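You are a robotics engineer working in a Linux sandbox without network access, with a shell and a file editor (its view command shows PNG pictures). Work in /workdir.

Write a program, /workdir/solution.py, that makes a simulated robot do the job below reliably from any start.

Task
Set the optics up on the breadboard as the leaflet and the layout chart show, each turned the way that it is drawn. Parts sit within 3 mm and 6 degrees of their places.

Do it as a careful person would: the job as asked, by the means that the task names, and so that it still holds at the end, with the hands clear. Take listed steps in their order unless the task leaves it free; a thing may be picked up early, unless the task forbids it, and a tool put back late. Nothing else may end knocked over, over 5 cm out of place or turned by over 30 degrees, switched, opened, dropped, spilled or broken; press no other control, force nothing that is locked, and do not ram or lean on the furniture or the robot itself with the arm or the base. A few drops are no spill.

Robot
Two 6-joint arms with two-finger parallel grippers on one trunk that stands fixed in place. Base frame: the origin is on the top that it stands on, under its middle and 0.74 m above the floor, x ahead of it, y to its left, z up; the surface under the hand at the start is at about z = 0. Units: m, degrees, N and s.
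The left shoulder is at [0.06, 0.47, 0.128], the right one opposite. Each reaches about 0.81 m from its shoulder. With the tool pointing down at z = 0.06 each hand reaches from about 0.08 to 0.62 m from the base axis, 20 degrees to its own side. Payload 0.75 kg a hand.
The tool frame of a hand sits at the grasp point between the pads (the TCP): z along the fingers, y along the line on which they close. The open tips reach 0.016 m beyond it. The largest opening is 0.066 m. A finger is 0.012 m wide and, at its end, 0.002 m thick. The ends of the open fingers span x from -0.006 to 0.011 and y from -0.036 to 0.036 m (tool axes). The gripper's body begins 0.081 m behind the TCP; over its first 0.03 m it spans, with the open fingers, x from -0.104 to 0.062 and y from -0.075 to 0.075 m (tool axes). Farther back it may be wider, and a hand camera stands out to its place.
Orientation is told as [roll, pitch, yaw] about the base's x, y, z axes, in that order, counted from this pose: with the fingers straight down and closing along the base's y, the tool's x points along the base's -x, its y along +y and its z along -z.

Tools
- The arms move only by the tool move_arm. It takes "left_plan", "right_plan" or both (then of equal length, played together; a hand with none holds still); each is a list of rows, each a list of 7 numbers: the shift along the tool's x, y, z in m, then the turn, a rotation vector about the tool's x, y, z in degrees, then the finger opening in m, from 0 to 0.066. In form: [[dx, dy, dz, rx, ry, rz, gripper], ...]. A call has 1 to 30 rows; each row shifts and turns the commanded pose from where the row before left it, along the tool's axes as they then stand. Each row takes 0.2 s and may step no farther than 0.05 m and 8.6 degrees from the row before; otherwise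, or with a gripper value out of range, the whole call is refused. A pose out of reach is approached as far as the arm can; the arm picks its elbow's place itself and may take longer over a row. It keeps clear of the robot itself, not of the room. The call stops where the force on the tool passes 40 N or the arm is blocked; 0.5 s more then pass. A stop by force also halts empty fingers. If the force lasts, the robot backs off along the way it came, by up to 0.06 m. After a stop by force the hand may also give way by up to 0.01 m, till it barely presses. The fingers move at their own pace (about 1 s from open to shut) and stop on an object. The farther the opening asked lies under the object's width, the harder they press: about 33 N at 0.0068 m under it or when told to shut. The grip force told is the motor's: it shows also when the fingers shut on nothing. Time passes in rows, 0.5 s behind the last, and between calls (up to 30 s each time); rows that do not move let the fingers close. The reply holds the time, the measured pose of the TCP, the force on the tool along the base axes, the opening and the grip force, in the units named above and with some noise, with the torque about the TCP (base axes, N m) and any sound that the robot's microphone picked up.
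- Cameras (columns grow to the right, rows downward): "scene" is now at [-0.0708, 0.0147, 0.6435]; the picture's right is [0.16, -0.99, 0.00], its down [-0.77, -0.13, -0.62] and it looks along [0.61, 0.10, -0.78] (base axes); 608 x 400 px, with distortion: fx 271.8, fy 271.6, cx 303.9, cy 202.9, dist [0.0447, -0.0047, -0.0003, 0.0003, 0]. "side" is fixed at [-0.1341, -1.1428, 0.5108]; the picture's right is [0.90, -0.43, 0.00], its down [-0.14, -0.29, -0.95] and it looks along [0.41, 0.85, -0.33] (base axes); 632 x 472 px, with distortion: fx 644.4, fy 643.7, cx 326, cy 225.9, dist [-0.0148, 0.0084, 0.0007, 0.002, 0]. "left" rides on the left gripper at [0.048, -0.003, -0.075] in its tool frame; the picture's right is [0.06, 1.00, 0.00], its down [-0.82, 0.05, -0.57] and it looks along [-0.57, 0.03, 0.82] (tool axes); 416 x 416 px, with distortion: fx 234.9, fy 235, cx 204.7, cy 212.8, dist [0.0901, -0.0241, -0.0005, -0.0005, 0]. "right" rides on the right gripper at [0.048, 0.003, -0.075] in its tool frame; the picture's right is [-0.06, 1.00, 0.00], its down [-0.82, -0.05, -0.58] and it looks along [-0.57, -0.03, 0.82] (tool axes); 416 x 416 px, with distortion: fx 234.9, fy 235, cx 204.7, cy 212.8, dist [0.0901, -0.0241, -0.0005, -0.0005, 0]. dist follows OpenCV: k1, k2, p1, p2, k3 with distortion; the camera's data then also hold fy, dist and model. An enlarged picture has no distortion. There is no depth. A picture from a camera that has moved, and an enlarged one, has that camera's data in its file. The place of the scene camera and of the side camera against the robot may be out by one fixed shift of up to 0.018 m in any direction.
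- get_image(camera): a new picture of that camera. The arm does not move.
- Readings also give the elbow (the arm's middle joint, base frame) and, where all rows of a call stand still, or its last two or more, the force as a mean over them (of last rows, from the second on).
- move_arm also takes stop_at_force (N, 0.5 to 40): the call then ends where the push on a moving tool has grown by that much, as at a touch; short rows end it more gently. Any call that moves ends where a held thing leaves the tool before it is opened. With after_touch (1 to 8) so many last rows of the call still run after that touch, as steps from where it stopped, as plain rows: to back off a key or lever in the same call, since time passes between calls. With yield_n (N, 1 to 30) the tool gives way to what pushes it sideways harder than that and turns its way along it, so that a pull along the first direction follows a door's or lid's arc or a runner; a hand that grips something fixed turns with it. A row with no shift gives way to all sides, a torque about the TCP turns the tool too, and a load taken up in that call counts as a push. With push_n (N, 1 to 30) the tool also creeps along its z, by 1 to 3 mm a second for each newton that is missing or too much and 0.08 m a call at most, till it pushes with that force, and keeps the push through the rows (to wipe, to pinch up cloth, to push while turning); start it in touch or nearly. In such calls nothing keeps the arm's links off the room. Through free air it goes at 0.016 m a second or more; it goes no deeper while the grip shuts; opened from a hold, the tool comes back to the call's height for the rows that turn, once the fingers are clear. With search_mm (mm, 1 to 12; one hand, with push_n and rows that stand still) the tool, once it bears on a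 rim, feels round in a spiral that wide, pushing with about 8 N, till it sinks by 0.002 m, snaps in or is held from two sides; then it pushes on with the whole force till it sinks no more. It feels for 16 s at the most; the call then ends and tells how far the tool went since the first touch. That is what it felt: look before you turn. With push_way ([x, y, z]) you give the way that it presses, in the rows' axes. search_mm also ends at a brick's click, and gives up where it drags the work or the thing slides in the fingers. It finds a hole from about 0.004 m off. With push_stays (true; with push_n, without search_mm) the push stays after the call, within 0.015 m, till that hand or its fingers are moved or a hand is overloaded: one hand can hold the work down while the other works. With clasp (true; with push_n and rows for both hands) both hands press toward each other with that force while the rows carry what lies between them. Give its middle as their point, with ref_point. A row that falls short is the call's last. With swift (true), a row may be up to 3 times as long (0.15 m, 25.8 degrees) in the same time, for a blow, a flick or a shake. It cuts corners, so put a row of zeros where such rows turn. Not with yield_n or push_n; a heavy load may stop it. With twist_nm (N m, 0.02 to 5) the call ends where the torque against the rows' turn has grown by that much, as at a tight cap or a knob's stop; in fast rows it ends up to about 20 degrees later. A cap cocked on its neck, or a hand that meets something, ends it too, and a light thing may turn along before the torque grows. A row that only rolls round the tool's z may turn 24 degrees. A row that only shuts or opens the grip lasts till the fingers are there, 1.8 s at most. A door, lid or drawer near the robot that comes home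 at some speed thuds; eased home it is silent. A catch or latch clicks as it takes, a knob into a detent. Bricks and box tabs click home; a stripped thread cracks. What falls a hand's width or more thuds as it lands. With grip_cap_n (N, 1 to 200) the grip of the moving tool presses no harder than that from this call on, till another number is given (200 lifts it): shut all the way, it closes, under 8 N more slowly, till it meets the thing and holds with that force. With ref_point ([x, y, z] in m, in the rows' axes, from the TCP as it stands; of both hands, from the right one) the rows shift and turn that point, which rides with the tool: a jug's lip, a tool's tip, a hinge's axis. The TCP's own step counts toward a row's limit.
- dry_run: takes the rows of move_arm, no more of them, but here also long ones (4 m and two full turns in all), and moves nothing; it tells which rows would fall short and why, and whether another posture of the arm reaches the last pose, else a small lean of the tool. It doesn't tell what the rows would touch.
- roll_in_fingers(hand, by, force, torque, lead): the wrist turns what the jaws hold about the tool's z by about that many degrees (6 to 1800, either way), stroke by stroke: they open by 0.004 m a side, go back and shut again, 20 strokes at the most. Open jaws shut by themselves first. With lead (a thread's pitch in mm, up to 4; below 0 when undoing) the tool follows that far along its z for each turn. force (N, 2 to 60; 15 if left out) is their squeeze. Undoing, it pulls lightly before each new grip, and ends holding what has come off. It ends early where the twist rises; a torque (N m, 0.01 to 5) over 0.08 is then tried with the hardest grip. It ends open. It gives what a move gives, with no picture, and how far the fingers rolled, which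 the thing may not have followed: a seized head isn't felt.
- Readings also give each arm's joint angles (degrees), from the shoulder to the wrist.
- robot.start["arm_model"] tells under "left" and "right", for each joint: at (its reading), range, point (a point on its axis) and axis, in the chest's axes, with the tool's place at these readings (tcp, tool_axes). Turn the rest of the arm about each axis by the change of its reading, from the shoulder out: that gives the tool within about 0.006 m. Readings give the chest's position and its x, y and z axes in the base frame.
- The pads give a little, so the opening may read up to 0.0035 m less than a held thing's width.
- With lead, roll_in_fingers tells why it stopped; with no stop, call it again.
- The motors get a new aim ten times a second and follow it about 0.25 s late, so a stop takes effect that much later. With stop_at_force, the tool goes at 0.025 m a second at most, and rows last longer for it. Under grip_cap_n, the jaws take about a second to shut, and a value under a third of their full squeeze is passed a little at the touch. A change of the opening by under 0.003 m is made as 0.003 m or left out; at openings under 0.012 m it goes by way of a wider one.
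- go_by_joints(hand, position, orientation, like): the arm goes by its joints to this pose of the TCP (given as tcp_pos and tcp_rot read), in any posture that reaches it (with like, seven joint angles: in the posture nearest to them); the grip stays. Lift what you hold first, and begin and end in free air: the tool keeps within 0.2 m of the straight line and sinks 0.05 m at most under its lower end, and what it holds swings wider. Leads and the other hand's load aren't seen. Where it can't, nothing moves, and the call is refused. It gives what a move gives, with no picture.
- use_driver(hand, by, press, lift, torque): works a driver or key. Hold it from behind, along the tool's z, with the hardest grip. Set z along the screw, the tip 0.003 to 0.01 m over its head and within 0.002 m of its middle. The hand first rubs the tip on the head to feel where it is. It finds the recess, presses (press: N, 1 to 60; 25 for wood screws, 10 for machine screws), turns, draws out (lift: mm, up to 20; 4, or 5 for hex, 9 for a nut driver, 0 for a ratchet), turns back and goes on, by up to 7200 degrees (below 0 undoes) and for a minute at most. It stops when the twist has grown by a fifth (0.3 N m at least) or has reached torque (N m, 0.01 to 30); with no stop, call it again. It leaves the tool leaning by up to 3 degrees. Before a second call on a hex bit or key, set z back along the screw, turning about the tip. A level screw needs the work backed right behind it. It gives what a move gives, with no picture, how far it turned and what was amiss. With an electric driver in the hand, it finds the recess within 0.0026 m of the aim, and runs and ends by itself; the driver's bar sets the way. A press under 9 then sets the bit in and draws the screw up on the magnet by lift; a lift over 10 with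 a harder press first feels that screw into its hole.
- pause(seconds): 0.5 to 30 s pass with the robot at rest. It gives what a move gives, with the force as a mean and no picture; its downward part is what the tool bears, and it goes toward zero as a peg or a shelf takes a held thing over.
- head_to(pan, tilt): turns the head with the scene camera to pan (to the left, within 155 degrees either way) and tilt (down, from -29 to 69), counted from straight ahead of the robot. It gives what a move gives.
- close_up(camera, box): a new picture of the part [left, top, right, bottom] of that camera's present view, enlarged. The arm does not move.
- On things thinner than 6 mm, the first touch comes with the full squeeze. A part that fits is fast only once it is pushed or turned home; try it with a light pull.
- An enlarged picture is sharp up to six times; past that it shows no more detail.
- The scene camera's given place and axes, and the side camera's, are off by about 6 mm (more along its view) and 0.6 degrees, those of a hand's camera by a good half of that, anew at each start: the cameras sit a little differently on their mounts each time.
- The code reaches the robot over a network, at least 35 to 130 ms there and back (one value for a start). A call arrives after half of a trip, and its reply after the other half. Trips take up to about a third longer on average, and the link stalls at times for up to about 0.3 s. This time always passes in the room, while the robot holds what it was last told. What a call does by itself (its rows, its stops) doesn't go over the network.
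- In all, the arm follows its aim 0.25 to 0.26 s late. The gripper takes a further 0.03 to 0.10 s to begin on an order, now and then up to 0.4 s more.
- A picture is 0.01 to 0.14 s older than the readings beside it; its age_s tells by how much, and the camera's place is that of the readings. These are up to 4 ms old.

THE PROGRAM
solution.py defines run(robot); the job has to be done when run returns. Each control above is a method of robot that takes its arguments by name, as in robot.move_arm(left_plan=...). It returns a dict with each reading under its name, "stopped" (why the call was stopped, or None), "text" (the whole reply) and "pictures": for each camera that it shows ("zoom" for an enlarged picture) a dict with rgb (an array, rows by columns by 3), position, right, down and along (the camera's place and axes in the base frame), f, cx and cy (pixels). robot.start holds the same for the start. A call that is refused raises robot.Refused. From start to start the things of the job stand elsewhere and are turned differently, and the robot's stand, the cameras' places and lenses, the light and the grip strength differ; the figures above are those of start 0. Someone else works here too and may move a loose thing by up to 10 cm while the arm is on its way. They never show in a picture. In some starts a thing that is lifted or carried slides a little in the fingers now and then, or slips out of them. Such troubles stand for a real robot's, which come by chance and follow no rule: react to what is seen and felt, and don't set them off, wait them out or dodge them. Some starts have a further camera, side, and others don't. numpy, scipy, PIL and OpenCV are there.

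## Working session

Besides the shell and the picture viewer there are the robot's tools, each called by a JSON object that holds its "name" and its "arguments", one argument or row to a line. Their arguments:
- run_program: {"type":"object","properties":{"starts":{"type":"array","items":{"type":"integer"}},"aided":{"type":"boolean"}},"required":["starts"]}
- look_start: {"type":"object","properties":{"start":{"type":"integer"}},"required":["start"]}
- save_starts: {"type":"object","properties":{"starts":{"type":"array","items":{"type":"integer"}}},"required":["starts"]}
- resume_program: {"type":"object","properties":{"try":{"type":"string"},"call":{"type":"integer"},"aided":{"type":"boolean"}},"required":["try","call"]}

Start 0 reads:
time_s: 0.0
left_tcp_pos: [0.3748, 0.6512, 0.2279]
left_tcp_rot: [-0.7, 1.3, 0.3]
left_contact_force: [-0.1, -0.8, 0.2]
left_wrist_torque: [-0.01, 0.01, 0.0]
left_gripper_width: 0.0661
left_grip_force: 0.1
left_joint angles: [-29.9, 1.7, 0.0, 88.0, -0.1, 91.8, -29.6]
left_elbow: [0.119, 0.504, 0.4261]
right_tcp_pos: [0.424, -0.3409, 0.241]
right_tcp_rot: [-0.4, 1.1, 0.1]
right_contact_force: [0.1, -0.8, 0.3]
right_wrist_torque: [0.02, -0.02, -0.02]
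right_gripper_width: 0.0661
right_grip_force: 0.1
right_joint angles: [19.5, 6.1, 0.0, 80.0, 0.0, 95.1, 19.3]
right_elbow: [0.146, -0.4401, 0.4202]
chest position: [-0.0001, -0.0001, 0.128]
chest axes: [[1.0, 0.0, 0.0], [0.0, 1.0, 0.0], [0.0, 0.0, 1.0]]
head pan, tilt: [9.4, 51.5]
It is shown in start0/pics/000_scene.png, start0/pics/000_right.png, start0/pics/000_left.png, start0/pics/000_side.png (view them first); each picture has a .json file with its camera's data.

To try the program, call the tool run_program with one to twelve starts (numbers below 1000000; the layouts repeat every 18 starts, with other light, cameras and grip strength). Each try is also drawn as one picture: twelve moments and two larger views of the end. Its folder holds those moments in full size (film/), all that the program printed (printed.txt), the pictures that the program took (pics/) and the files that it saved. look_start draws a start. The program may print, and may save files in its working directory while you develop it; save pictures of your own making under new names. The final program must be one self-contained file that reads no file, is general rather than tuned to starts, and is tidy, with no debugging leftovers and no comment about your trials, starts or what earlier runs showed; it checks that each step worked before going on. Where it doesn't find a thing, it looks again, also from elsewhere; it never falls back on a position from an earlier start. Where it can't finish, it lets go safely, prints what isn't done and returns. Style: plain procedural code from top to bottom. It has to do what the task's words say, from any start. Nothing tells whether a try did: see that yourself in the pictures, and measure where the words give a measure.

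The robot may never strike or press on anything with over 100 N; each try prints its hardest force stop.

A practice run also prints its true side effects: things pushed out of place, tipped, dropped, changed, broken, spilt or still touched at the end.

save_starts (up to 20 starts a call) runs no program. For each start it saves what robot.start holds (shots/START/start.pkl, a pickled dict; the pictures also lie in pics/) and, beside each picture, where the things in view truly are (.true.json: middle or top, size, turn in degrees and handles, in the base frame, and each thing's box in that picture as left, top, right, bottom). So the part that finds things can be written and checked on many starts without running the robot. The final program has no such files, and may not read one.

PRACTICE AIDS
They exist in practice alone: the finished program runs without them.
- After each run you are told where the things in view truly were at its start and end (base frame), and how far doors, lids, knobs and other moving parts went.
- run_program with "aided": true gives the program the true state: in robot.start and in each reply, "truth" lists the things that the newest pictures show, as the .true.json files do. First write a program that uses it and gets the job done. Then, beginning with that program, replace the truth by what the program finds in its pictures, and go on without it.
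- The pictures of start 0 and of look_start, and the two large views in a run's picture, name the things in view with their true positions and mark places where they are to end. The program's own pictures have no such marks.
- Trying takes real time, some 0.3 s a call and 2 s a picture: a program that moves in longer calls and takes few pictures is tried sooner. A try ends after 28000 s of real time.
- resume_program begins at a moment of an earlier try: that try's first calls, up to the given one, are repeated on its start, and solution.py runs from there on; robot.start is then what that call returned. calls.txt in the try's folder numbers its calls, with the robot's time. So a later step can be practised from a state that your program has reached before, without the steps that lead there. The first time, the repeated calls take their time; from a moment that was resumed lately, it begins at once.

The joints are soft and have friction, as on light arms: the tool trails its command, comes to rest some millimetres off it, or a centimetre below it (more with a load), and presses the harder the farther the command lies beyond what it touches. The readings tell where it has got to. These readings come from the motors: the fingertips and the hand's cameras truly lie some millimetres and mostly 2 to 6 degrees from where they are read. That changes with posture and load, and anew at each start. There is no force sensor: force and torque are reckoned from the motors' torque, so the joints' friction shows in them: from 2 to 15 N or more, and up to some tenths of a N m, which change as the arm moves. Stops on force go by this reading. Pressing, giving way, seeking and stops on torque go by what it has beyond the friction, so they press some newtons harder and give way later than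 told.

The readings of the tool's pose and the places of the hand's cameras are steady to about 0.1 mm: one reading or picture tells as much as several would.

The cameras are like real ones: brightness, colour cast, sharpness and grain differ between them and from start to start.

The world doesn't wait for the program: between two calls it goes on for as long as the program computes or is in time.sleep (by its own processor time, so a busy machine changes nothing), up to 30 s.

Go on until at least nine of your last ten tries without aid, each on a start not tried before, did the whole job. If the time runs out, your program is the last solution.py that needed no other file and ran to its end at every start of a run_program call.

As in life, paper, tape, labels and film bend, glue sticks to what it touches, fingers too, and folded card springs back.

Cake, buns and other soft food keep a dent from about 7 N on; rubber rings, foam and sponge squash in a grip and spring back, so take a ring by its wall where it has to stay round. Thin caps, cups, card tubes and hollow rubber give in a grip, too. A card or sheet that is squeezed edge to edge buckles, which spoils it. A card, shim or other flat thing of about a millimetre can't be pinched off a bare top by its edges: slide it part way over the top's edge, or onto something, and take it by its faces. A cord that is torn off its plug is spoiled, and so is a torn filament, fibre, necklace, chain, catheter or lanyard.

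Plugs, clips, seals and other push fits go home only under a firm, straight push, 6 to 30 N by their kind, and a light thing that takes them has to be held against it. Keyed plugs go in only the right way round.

```bash
cd /workdir; ls -laR . | head -50; for f in start0/pics/*.json; do echo $f; cat $f; echo; done; nproc; free -g; python -V
```

```text
.:
total 16
drwxr-xr-x  4 agent agent 4096 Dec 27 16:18 .
drwxr-xr-x 22 root  root  4096 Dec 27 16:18 ..
drwxr-xr-x  2 agent agent 4096 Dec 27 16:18 pics
drwxr-xr-x  3 agent agent 4096 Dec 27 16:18 start0

./pics:
total 8
drwxr-xr-x 2 agent agent 4096 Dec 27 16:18 .
drwxr-xr-x 4 agent agent 4096 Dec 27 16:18 ..

./start0:
total 12
drwxr-xr-x 3 agent agent 4096 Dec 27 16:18 .
drwxr-xr-x 4 agent agent 4096 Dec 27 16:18 ..
drwxr-xr-x 2 agent agent 4096 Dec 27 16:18 pics

./start0/pics:
total 1316
drwxr-xr-x 2 agent agent   4096 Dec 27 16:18 .
drwxr-xr-x 3 agent agent   4096 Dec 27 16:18 ..
-rw-r--r-- 1 agent agent    278 Jan  1  1970 000_left.json
-rw-r--r-- 1 agent agent 220203 Jan  1  1970 000_left.png
-rw-r--r-- 1 agent agent    279 Jan  1  1970 000_right.json
-rw-r--r-- 1 agent agent 234693 Jan  1  1970 000_right.png
-rw-r--r-- 1 agent agent    276 Jan  1  1970 000_scene.json
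-rw-r--r-- 1 agent agent 416423 Jan  1  1970 000_scene.png
-rw-r--r-- 1 agent agent    277 Jan  1  1970 000_side.json
-rw-r--r-- 1 agent agent 442836 Jan  1  1970 000_side.png
start0/pics/000_left.json
{"position": [0.3291, 0.6489, 0.3022], "right": [-0.066, 0.9977, -0.0101], "down": [0.8298, 0.0605, 0.5548], "along": [0.5542, 0.0282, -0.8319], "f": 234.9, "cx": 204.7, "cy": 212.8, "fy": 235.0, "dist": [0.0901, -0.0241, -0.0005, -0.0005, 0], "model": "radial", "age_s": 0.028}
start0/pics/000_right.json
{"position": [0.3772, -0.3378, 0.3156], "right": [0.0564, 0.9983, -0.0074], "down": [0.828, -0.0426, 0.5592], "along": [0.5579, -0.0376, -0.8291], "f": 234.9, "cx": 204.7, "cy": 212.8, "fy": 235.0, "dist": [0.0901, -0.0241, -0.0005, -0.0005, 0], "model": "radial", "age_s": 0.03}
start0/pics/000_scene.json
{"position": [-0.0708, 0.0147, 0.6435], "right": [0.163, -0.9866, 0.0], "down": [-0.7718, -0.1275, -0.623], "along": [0.6146, 0.1016, -0.7823], "f": 271.8, "cx": 303.9, "cy": 202.9, "fy": 271.6, "dist": [0.0447, -0.0047, -0.0003, 0.0003, 0], "model": "radial", "age_s": 0.036}
start0/pics/000_side.json
{"position": [-0.1341, -1.1428, 0.5108], "right": [0.9012, -0.4334, 0.0], "down": [-0.1416, -0.2945, -0.9451], "along": [0.4096, 0.8517, -0.3268], "f": 644.4, "cx": 326.0, "cy": 225.9, "fy": 643.7, "dist": [-0.0148, 0.0084, 0.0007, 0.002, 0], "model": "radial", "age_s": 0.097}
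2
               total        used        free      shared  buff/cache   available
Mem:               3           0           3           0           0           3
Swap:              0           0           0
Python 3.13.15
```

View /workdir/start0/pics/000_scene.png

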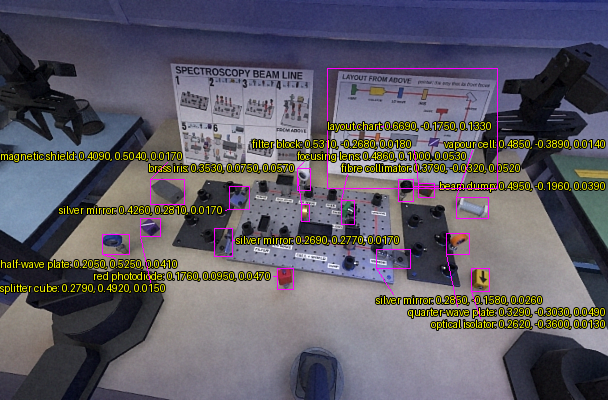

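View /workdir/start0/pics/000_right.png

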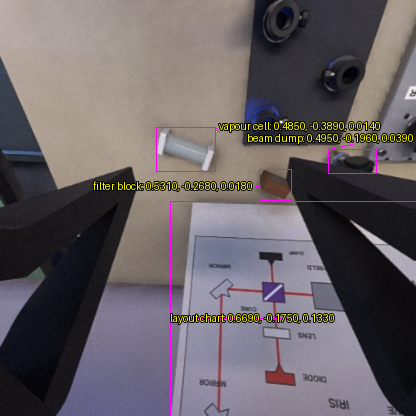

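View /workdir/start0/pics/000_left.png

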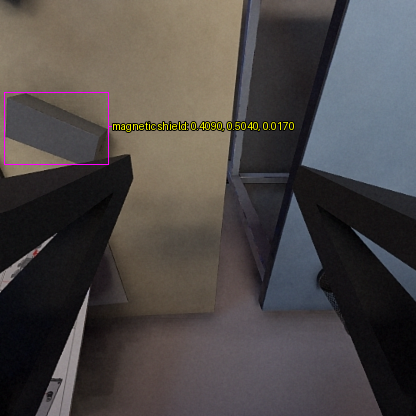

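View /workdir/start0/pics/000_side.png

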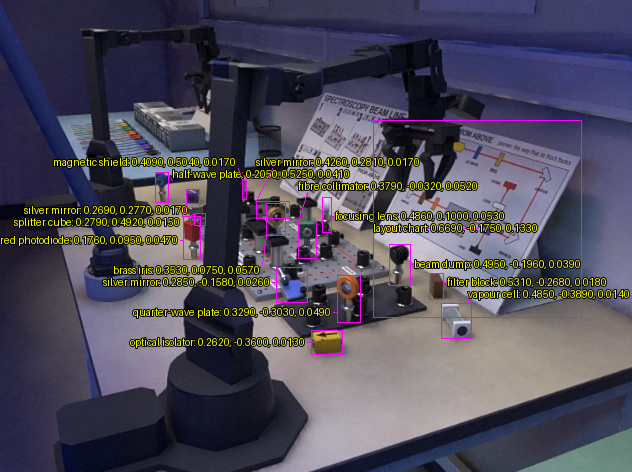

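{"name": "save_starts", "arguments": {
  "starts": [0,1,2,3,4,5,6,7,8,9,10,11,12,13,14,15,16,17]
}}

```text
shots/0: start.pkl, pics/000_scene.true.json, pics/000_right.true.json, pics/000_left.true.json, pics/000_side.true.json
shots/1: start.pkl, pics/000_scene.true.json, pics/000_right.true.json, pics/000_left.true.json, pics/000_side.true.json
shots/2: start.pkl, pics/000_scene.true.json, pics/000_right.true.json, pics/000_left.true.json, pics/000_side.true.json
shots/3: start.pkl, pics/000_scene.true.json, pics/000_right.true.json, pics/000_left.true.json, pics/000_side.true.json
shots/4: start.pkl, pics/000_scene.true.json, pics/000_right.true.json, pics/000_left.true.json, pics/000_side.true.json
shots/5: start.pkl, pics/000_scene.true.json, pics/000_right.true.json, pics/000_left.true.json, pics/000_side.true.json
shots/6: start.pkl, pics/000_scene.true.json, pics/000_right.true.json, pics/000_left.true.json, pics/000_side.true.json
shots/7: start.pkl, pics/000_scene.true.json, pics/000_right.true.json, pics/000_left.true.json, pics/000_side.true.json
shots/8: start.pkl, pics/000_scene.true.json, pics/000_right.true.json, pics/000_left.true.json, pics/000_side.true.json
shots/9: start.pkl, pics/000_scene.true.json, pics/000_right.true.json, pics/000_left.true.json, pics/000_side.true.json
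shots/10: start.pkl, pics/000_scene.true.json, pics/000_right.true.json, pics/000_left.true.json, pics/000_side.true.json
shots/11: start.pkl, pics/000_scene.true.json, pics/000_right.true.json, pics/000_left.true.json, pics/000_side.true.json
shots/12: start.pkl, pics/000_scene.true.json, pics/000_right.true.json, pics/000_left.true.json, pics/000_side.true.json
shots/13: start.pkl, pics/000_scene.true.json, pics/000_right.true.json, pics/000_left.true.json, pics/000_side.true.json
shots/14: start.pkl, pics/000_scene.true.json, pics/000_right.true.json, pics/000_left.true.json, pics/000_side.true.json
shots/15: start.pkl, pics/000_scene.true.json, pics/000_right.true.json, pics/000_left.true.json, pics/000_side.true.json
shots/16: start.pkl, pics/000_scene.true.json, pics/000_right.true.json, pics/000_left.true.json, pics/000_side.true.json
shots/17: start.pkl, pics/000_scene.true.json, pics/000_right.true.json, pics/000_left.true.json, pics/000_side.true.json
```

```bash
cd /workdir; cat > solution.py <<'E'
import numpy as np
from PIL import Image
def run(robot):
    print({k:v for k,v in robot.start.items() if k!='pictures'})
    for i,box in enumerate([[165,55,320,170],[325,60,500,175],[165,60,245,120],[235,60,315,120],[170,110,250,170],[235,110,315,170],[230,170,400,290],[90,170,250,290],[370,165,510,300]]):
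        r=robot.close_up(camera='scene',box=box)
        print(r['text'])
        print({k:(v if k!='rgb' else v.shape) for k,v in r['pictures']['zoom'].items()})
E
```

```text
(no output)
```

{"name": "run_program", "arguments": {
  "starts": [0],
  "aided": true
}}

```text
start 0: the program ran to its end; ended at 0 s after 9 calls; force stops 0; side effects: none; picture: runs/002_start0/film.png
truly, at the start (base frame, m): fibre collimator middle [0.379, -0.032, 0.052], turned -23.0 degrees; half-wave plate middle [0.205, 0.525, 0.041], turned -62.0 degrees; brass iris middle [0.353, 0.075, 0.057], turned -178.0 degrees; silver mirror middle [0.426, 0.281, 0.017], turned -103.0 degrees; silver mirror middle [0.285, -0.158, 0.026], turned 1.0 degrees; silver mirror middle [0.269, 0.277, 0.017], turned -85.0 degrees; quarter-wave plate middle [0.329, -0.303, 0.049], turned 116.0 degrees; focusing lens middle [0.486, 0.1, 0.053], turned 65.0 degrees; red photodiode middle [0.176, 0.095, 0.047], turned 114.0 degrees; beam dump middle [0.495, -0.196, 0.039], turned 98.0 degrees; optical isolator middle [0.262, -0.36, 0.013], turned 167.0 degrees; splitter cube middle [0.279, 0.492, 0.015], turned 65.0 degrees; vapour cell middle [0.485, -0.389, 0.014], turned 71.0 degrees; magnetic shield middle [0.409, 0.504, 0.017], turned -114.0 degrees; filter block middle [0.531, -0.268, 0.018], turned 66.0 degrees; layout chart middle [0.669, -0.175, 0.133], turned -90.0 degrees
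truly, at the end (base frame, m): fibre collimator middle [0.379, -0.032, 0.052], turned -23.0 degrees; half-wave plate middle [0.205, 0.525, 0.041], turned -62.0 degrees; brass iris middle [0.353, 0.075, 0.057], turned -178.0 degrees; silver mirror middle [0.426, 0.281, 0.017], turned -103.0 degrees; silver mirror middle [0.285, -0.158, 0.026], turned 1.0 degrees; silver mirror middle [0.269, 0.277, 0.017], turned -85.0 degrees; quarter-wave plate middle [0.329, -0.303, 0.049], turned 116.0 degrees; focusing lens middle [0.486, 0.1, 0.053], turned 65.0 degrees; red photodiode middle [0.176, 0.095, 0.047], turned 114.0 degrees; beam dump middle [0.495, -0.196, 0.039], turned 98.0 degrees; optical isolator middle [0.262, -0.36, 0.013], turned 167.0 degrees; splitter cube middle [0.279, 0.492, 0.015], turned 65.0 degrees; vapour cell middle [0.485, -0.389, 0.014], turned 71.0 degrees; magnetic shield middle [0.409, 0.504, 0.017], turned -114.0 degrees; filter block middle [0.531, -0.268, 0.018], turned 66.0 degrees; layout chart middle [0.669, -0.175, 0.133], turned -90.0 degrees
5.7, 'cy': 510.4, 'age_s': 0.053, 'rgb': (397, 608, 3)}
3.48 times; it has an f, cx and cy of its own
{'position': array([-0.0708,  0.0147,  0.6435]), 'right': array([ 0.163 , -0.9866,  0.    ]), 'down': array([-0.7718, -0.1275, -0.623 ]), 'along': array([ 0.6146,  0.1016, -0.7823]), 'f': 945.8, 'cx': -66.1, 'cy': 491.5, 'age_s': 0.036, 'rgb': (397, 608, 3)}
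6.69 times; it has an f, cx and cy of its own
{'position': array([-0.0708,  0.0147,  0.6435]), 'right': array([ 0.163 , -0.9866,  0.    ]), 'down': array([-0.7718, -0.1275, -0.623 ]), 'along': array([ 0.6146,  0.1016, -0.7823]), 'f': 1818.6, 'cx': 956.5, 'cy': 943.7, 'age_s': 0.052, 'rgb': (397, 608, 3)}
6.74 times; it has an f, cx and cy of its own
{'position': array([-0.0708,  0.0147,  0.6435]), 'right': array([ 0.163 , -0.9866,  0.    ]), 'down': array([-0.7718, -0.1275, -0.623 ]), 'along': array([ 0.6146,  0.1016, -0.7823]), 'f': 1831.0, 'cx': 497.2, 'cy': 951.7, 'age_s': 0.045, 'rgb': (397, 608, 3)}
6.64 times; it has an f, cx and cy of its own
{'position': array([-0.0708,  0.0147,  0.6435]), 'right': array([ 0.163 , -0.9866,  0.    ]), 'down': array([-0.7718, -0.1275, -0.623 ]), 'along': array([ 0.6146,  0.1016, -0.7823]), 'f': 1804.0, 'cx': 921.4, 'cy': 612.6, 'age_s': 0.038, 'rgb': (397, 608, 3)}
6.65 times; it has an f, cx and cy of its own
{'position': array([-0.0708,  0.0147,  0.6435]), 'right': array([ 0.163 , -0.9866,  0.    ]), 'down': array([-0.7718, -0.1275, -0.623 ]), 'along': array([ 0.6146,  0.1016, -0.7823]), 'f': 1806.4, 'cx': 495.3, 'cy': 614.5, 'age_s': 0.021, 'rgb': (397, 608, 3)}
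3.31 times; it has an f, cx and cy of its own
{'position': array([-0.0708,  0.0147,  0.6435]), 'right': array([ 0.163 , -0.9866,  0.    ]), 'down': array([-0.7718, -0.1275, -0.623 ]), 'along': array([ 0.6146,  0.1016, -0.7823]), 'f': 900.8, 'cx': 267.7, 'cy': 109.0, 'age_s': 0.048, 'rgb': (397, 608, 3)}
3.32 times; it has an f, cx and cy of its own
{'position': array([-0.0708,  0.0147,  0.6435]), 'right': array([ 0.163 , -0.9866,  0.    ]), 'down': array([-0.7718, -0.1275, -0.623 ]), 'along': array([ 0.6146,  0.1016, -0.7823]), 'f': 902.0, 'cx': 739.4, 'cy': 108.9, 'age_s': 0.031, 'rgb': (397, 608, 3)}
2.96 times; it has an f, cx and cy of its own
{'position': array([-0.0708,  0.0147,  0.6435]), 'right': array([ 0.163 , -0.9866,  0.    ]), 'down': array([-0.7718, -0.1275, -0.623 ]), 'along': array([ 0.6146,  0.1016, -0.7823]), 'f': 803.4, 'cx': -90.4, 'cy': 111.7, 'age_s': 0.047, 'rgb': (397, 608, 3)}
```

```bash
cd /workdir; ls -R runs; cat runs/002_start0/printed.txt | head -c 6000; echo; cat shots/0/pics/000_scene.true.json
```

```text
runs:
002_start0

runs/002_start0:
calls.txt
film
film.png
pics
printed.txt
solution.py

runs/002_start0/film:
00_0s.png
01_0s.png
02_0s.png
03_0s.png
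04_0s.png
05_0s.png
06_0s.png
07_0s.png
08_0s.png
09_0s.png
10_0s.png
11_0s.png

runs/002_start0/pics:
000_left.json
000_left.png
000_right.json
000_right.png
000_scene.json
000_scene.png
000_side.json
000_side.png
001_zoom.json
001_zoom.png
002_zoom.json
002_zoom.png
003_zoom.json
003_zoom.png
004_zoom.json
004_zoom.png
005_zoom.json
005_zoom.png
006_zoom.json
006_zoom.png
007_zoom.json
007_zoom.png
008_zoom.json
008_zoom.png
009_zoom.json
009_zoom.png
{'stopped': None, 'text': 'time_s: 0.0\nleft_tcp_pos: [0.3748, 0.6512, 0.2279]\nleft_tcp_rot: [-0.7, 1.3, 0.3]\nleft_contact_force: [-0.1, -0.8, 0.2]\nleft_wrist_torque: [-0.01, 0.01, 0.0]\nleft_gripper_width: 0.0661\nleft_grip_force: 0.1\nleft_joint angles: [-29.9, 1.7, 0.0, 88.0, -0.1, 91.8, -29.6]\nleft_elbow: [0.119, 0.504, 0.4261]\nright_tcp_pos: [0.424, -0.3409, 0.241]\nright_tcp_rot: [-0.4, 1.1, 0.1]\nright_contact_force: [0.1, -0.8, 0.3]\nright_wrist_torque: [0.02, -0.02, -0.02]\nright_gripper_width: 0.0661\nright_grip_force: 0.1\nright_joint angles: [19.5, 6.1, 0.0, 80.0, 0.0, 95.1, 19.3]\nright_elbow: [0.146, -0.4401, 0.4202]\nchest position: [-0.0001, -0.0001, 0.128]\nchest axes: [[1.0, 0.0, 0.0], [0.0, 1.0, 0.0], [0.0, 0.0, 1.0]]\nhead pan, tilt: [9.4, 51.5]', 'time_s': 0.0, 'left_tcp_pos': [0.3748, 0.6512, 0.2279], 'left_tcp_rot': [-0.7, 1.3, 0.3], 'left_contact_force': [-0.1, -0.8, 0.2], 'left_wrist_torque': [-0.01, 0.01, 0.0], 'left_gripper_width': 0.0661, 'left_grip_force': 0.1, 'left_joint angles': [-29.9, 1.7, 0.0, 88.0, -0.1, 91.8, -29.6], 'left_elbow': [0.119, 0.504, 0.4261], 'right_tcp_pos': [0.424, -0.3409, 0.241], 'right_tcp_rot': [-0.4, 1.1, 0.1], 'right_contact_force': [0.1, -0.8, 0.3], 'right_wrist_torque': [0.02, -0.02, -0.02], 'right_gripper_width': 0.0661, 'right_grip_force': 0.1, 'right_joint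 angles': [19.5, 6.1, 0.0, 80.0, 0.0, 95.1, 19.3], 'right_elbow': [0.146, -0.4401, 0.4202], 'chest position': [-0.0001, -0.0001, 0.128], 'chest axes': [[1.0, 0.0, 0.0], [0.0, 1.0, 0.0], [0.0, 0.0, 1.0]], 'head pan, tilt': [9.4, 51.5], 'truth': [{'name': 'fibre collimator', 'centre': [0.379, -0.032, 0.052], 'size': [0.034, 0.034, 0.078], 'yaw': -23.0, 'tilt': 0, 'foot_top_z': [0.013, 0.091]}, {'name': 'half-wave plate', 'centre': [0.205, 0.525, 0.041], 'size': [0.038, 0.021, 0.081], 'yaw': -62.0, 'tilt': 0, 'foot_top_z': [0.0, 0.081]}, {'name': 'brass iris', 'centre': [0.353, 0.075, 0.057], 'size': [0.038, 0.021, 0.089], 'yaw': -178.0, 'tilt': 0, 'foot_top_z': [0.013, 0.102]}, {'name': 'silver mirror', 'centre': [0.426, 0.281, 0.017], 'size': [0.038, 0.036, 0.082], 'yaw': -103.0, 'tilt': 91, 'foot_top_z': [-0.008, 0.043]}, {'name': 'silver mirror', 'centre': [0.285, -0.158, 0.026], 'size': [0.038, 0.036, 0.082], 'yaw': 1.0, 'tilt': 116, 'foot_top_z': [-0.008, 0.061]}, {'name': 'silver mirror', 'centre': [0.269, 0.277, 0.017], 'size': [0.038, 0.036, 0.082], 'yaw': -85.0, 'tilt': 90, 'foot_top_z': [-0.008, 0.043]}, {'name': 'quarter-wave plate', 'centre': [0.329, -0.303, 0.049], 'size': [0.038, 0.021, 0.081], 'yaw': 116.0, 'tilt': 0, 'foot_top_z': [0.008, 0.089]}, {'name': 'focusing lens', 'centre': [0.486, 0.1, 0.053], 'size': [0.038, 0.021, 0.081], 'yaw': 65.0, 'tilt': 0, 'foot_top_z': [0.013, 0.094]}, {'name': 'red photodiode', 'centre': [0.176, 0.095, 0.047], 'size': [0.03, 0.025, 0.093], 'yaw': 114.0, 'tilt': 0, 'foot_top_z': [0.0, 0.093]}, {'name': 'beam dump', 'centre': [0.495, -0.196, 0.039], 'size': [0.032, 0.031, 0.078], 'yaw': 98.0, 'tilt': 0, 'foot_top_z': [0.0, 0.078]}, {'name': 'optical isolator', 'centre': [0.262, -0.36, 0.013], 'size': [0.047, 0.026, 0.026],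 'yaw': 167.0, 'tilt': 0, 'foot_top_z': [0.0, 0.026]}, {'name': 'splitter cube', 'centre': [0.279, 0.492, 0.015], 'size': [0.03, 0.03, 0.03], 'yaw': 65.0, 'tilt': 0, 'foot_top_z': [0.0, 0.03]}, {'name': 'vapour cell', 'centre': [0.485, -0.389, 0.014], 'size': [0.07, 0.028, 0.028], 'yaw': 71.0, 'tilt': 0, 'foot_top_z': [0.0, 0.028]}, {'name': 'magnetic shield', 'centre': [0.409, 0.504, 0.017], 'size': [0.083, 0.041, 0.033], 'yaw': -114.0, 'tilt': 0, 'foot_top_z': [0.0, 0.033]}, {'name': 'filter block', 'centre': [0.531, -0.268, 0.018], 'size': [0.036, 0.016, 0.036], 'yaw': 66.0, 'tilt': 0, 'foot_top_z': [0.0, 0.036]}, {'name': 'layout chart', 'centre': [0.669, -0.175, 0.133], 'size': [0.42, 0.193, 0.265], 'yaw': -90.0, 'tilt': 0, 'foot_top_z': [0.0, 0.265]}], 'arm_model': {'left': {'at': [-29.88, 1.73, 0.0, 87.98, -0.11, 91.8, -29.63], 'range': [[-175.0, 175.0], [-104.0, 70.0], [0.0, 0.0], [2.0, 178.0], [-175.0, 175.0], [-105.0, 126.0], [-175.0, 175.0]], 'point': [[0.06, 0.47, -0.048], [0.06, 0.47, 0.0], [0.06, 0.47, 0.0], [0.1195, 0.5042, 0.2981], [0.2929, 0.6038, 0.2991], [0.3796, 0.6536, 0.2996], [0.3771, 0.6524, 0.1949]], 'axis': [[0.0, 0.0, -1.0], [-0.4982, 0.8671, 0.0], [0.0, 0.0, 0.0], [-0.4982, 0.8671, 0.0], [-0.8671, -0.4982, -0.0049], [-0.4982, 0.8671, 0.0019], [0.0239, 0.0116, 0.9996]], 'slides': [False, False, False, False, False, False, False], 'tcp': [0.3749, 0.6513, 0.0999], 'tool_axes': [[-0.9997, -0.005, 0.0231], [-0.0053, 0.9999, -0.0114], [-0.0231, -0.0116, -0.9997]]}, 'right': {'at': [19.51, 6.09, 0.0, 79.96, 0.04, 95.14, 19.33], 'range': [[-175.0, 175.0], [-104.0, 70.0], [0.0, 0.0], [2.0, 178.0], [-175.0, 175.0], [-105.0, 126.0], [-175.0, 175.0]], 'point': [[0.06, -0.47, -0.048], [0.06, -0.47, 0.0], [0.06, -0.47, 0.0], [0.1458, -0.4396, 0.292], [0.3339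, -0.3729, 0.3058], [0.4279, -0.3396, 0.3127], [0.4258, -0.3403, 0.208]], 'axis': [[0.0, 0.0, 1.0], [-0.334, 0.9426, 0.0], [0.0, 0.0, 0.0], [-0.334, 0.9426, 0.0], [0.9403, 0.3333, 0.0688], [-0.3341, 0.9425, 0.0008], [-0.0199, -0.0062, -0.9998]], 'slides': [False, False, False, False, False, False, False], 'tcp': [0.424, -0.3409, 0.113], 'tool_axes': [[-0.9998, -0.0025, 0.0191], [-0.0026, 1.0, -0.0062], [-0.0191, -0.0062, -0.9998]]}}}
3.49 times; it has an f, cx and cy of its own
{'position': array([-0.0708,  0.0147,  0.6435]), 'right': array([ 0.163 , -0.9866,  0.    ]), 'down': array([-0.7718, -0.1275, -0.623 ]), 'along': array([ 0.6146,  0.1016, -0.7823]), 'f': 949.8, 'cx': 515.7, 'cy': 510.4, 'age_s': 0.053, 'rgb': (397, 608, 3)}
3.48 times; it has an f, cx and cy of its own
{'position': array([-0.0708,  0.0147,  0.6435]), 'right': array([ 0.163 , -0.9866,  0.    ]), 'down': array([-0.7718, -0.1275, -0.623 ]), 'along': array([ 0.6146,  0.1016, -0.7823]), 'f': 945.8, 'cx': -66.1, 'cy': 491.5, 'age_s': 0.036, 'rgb': (397, 608, 3)}
6.69 t
{"time_s": 0.0, "things": [{"name": "fibre collimator", "centre": [0.379, -0.032, 0.052], "size": [0.034, 0.034, 0.078], "yaw": -23.0, "tilt": 0, "foot_top_z": [0.013, 0.091], "box": [341, 200, 354, 224]}, {"name": "half-wave plate", "centre": [0.205, 0.525, 0.041], "size": [0.038, 0.021, 0.081], "yaw": -62.0, "tilt": 0, "foot_top_z": [0.0, 0.081], "box": [102, 234, 129, 254]}, {"name": "brass iris", "centre": [0.353, 0.075, 0.057], "size": [0.038, 0.021, 0.089], "yaw": -178.0, "tilt": 0, "foot_top_z": [0.013, 0.102], "box": [301, 204, 309, 221]}, {"name": "silver mirror", "centre": [0.426, 0.281, 0.017], "size": [0.038, 0.036, 0.082], "yaw": -103.0, "tilt": 91, "foot_top_z": [-0.008, 0.043], "box": [229, 186, 249, 209]}, {"name": "silver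 mirror", "centre": [0.285, -0.158, 0.026], "size": [0.038, 0.036, 0.082], "yaw": 1.0, "tilt": 116, "foot_top_z": [-0.008, 0.061], "box": [376, 249, 410, 268]}, {"name": "silver mirror", "centre": [0.269, 0.277, 0.017], "size": [0.038, 0.036, 0.082], "yaw": -85.0, "tilt": 90, "foot_top_z": [-0.008, 0.043], "box": [214, 228, 232, 256]}, {"name": "quarter-wave plate", "centre": [0.329, -0.303, 0.049], "size": [0.038, 0.021, 0.081], "yaw": 116.0, "tilt": 0, "foot_top_z": [0.008, 0.089], "box": [446, 233, 469, 254]}, {"name": "focusing lens", "centre": [0.486, 0.1, 0.053], "size": [0.038, 0.021, 0.081], "yaw": 65.0, "tilt": 0, "foot_top_z": [0.013, 0.094], "box": [297, 168, 310, 190]}, {"name": "red photodiode", "centre": [0.176, 0.095, 0.047], "size": [0.03, 0.025, 0.093], "yaw": 114.0, "tilt": 0, "foot_top_z": [0.0, 0.093], "box": [277, 268, 293, 289]}, {"name": "beam dump", "centre": [0.495, -0.196, 0.039], "size": [0.032, 0.031, 0.078], "yaw": 98.0, "tilt": 0, "foot_top_z": [0.0, 0.078], "box": [398, 179, 413, 201]}, {"name": "optical isolator", "centre": [0.262, -0.36, 0.013], "size": [0.047, 0.026, 0.026], "yaw": 167.0, "tilt": 0, "foot_top_z": [0.0, 0.026], "box": [471, 268, 489, 291]}, {"name": "splitter cube", "centre": [0.279, 0.492, 0.015], "size": [0.03, 0.03, 0.03], "yaw": 65.0, "tilt": 0, "foot_top_z": [0.0, 0.03], "box": [140, 218, 160, 236]}, {"name": "vapour cell", "centre": [0.485, -0.389, 0.014], "size": [0.07, 0.028, 0.028], "yaw": 71.0, "tilt": 0, "foot_top_z": [0.0, 0.028], "box": [456, 197, 488, 218]}, {"name": "magnetic shield", "centre": [0.409, 0.504, 0.017], "size": [0.083, 0.041, 0.033], "yaw": -114.0, "tilt": 0, "foot_top_z": [0.0, 0.033], "box": [150, 179, 184, 204]}, {"name": "filter block", "centre": [0.531, -0.268, 0.018], "size": [0.036, 0.016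, 0.036], "yaw": 66.0, "tilt": 0, "foot_top_z": [0.0, 0.036], "box": [418, 183, 434, 197]}, {"name": "layout chart", "centre": [0.669, -0.175, 0.133], "size": [0.42, 0.193, 0.265], "yaw": -90.0, "tilt": 0, "foot_top_z": [0.0, 0.265], "box": [327, 68, 497, 188]}]}
```

View /workdir/runs/002_start0/pics/001_zoom.png

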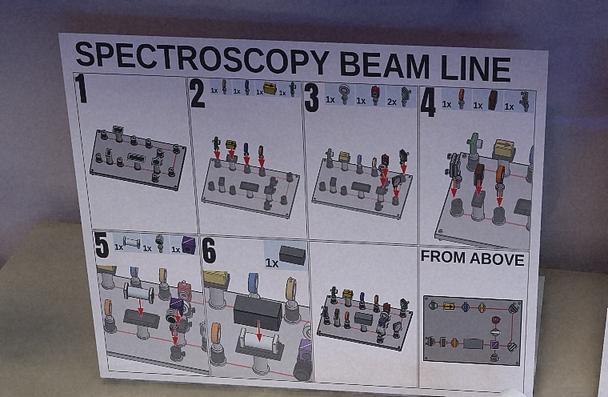

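View /workdir/runs/002_start0/pics/002_zoom.png

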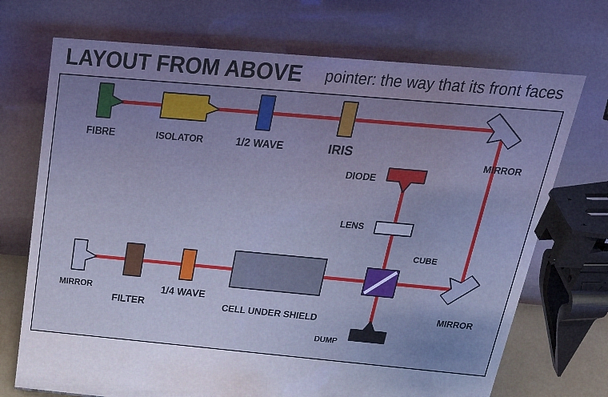

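```bash
cd /workdir; cat > mont.py <<'E'
import sys
from PIL import Image
def mont(files,out,cols,scale=1.0):
    ims=[Image.open(f).convert('RGB') if isinstance(f,str) else Image.fromarray(f) for f in files]
    ims=[i.resize((int(i.width*scale),int(i.height*scale)),Image.LANCZOS) for i in ims]
    w=max(i.width for i in ims);h=max(i.height for i in ims)
    rows=(len(ims)+cols-1)//cols
    M=Image.new('RGB',(w*cols,h*rows))
    for k,i in enumerate(ims): M.paste(i,((k%cols)*w,(k//cols)*h))
    M.save(out)
if __name__=='__main__':
    mont(sys.argv[4:],sys.argv[1],int(sys.argv[2]),float(sys.argv[3]))
E
python mont.py /tmp/a.png 2 1.3 runs/002_start0/pics/00[3-6]_zoom.png; python mont.py /tmp/b.png 2 1.3 runs/002_start0/pics/00[7-9]_zoom.png
```

```text
(no output)
```

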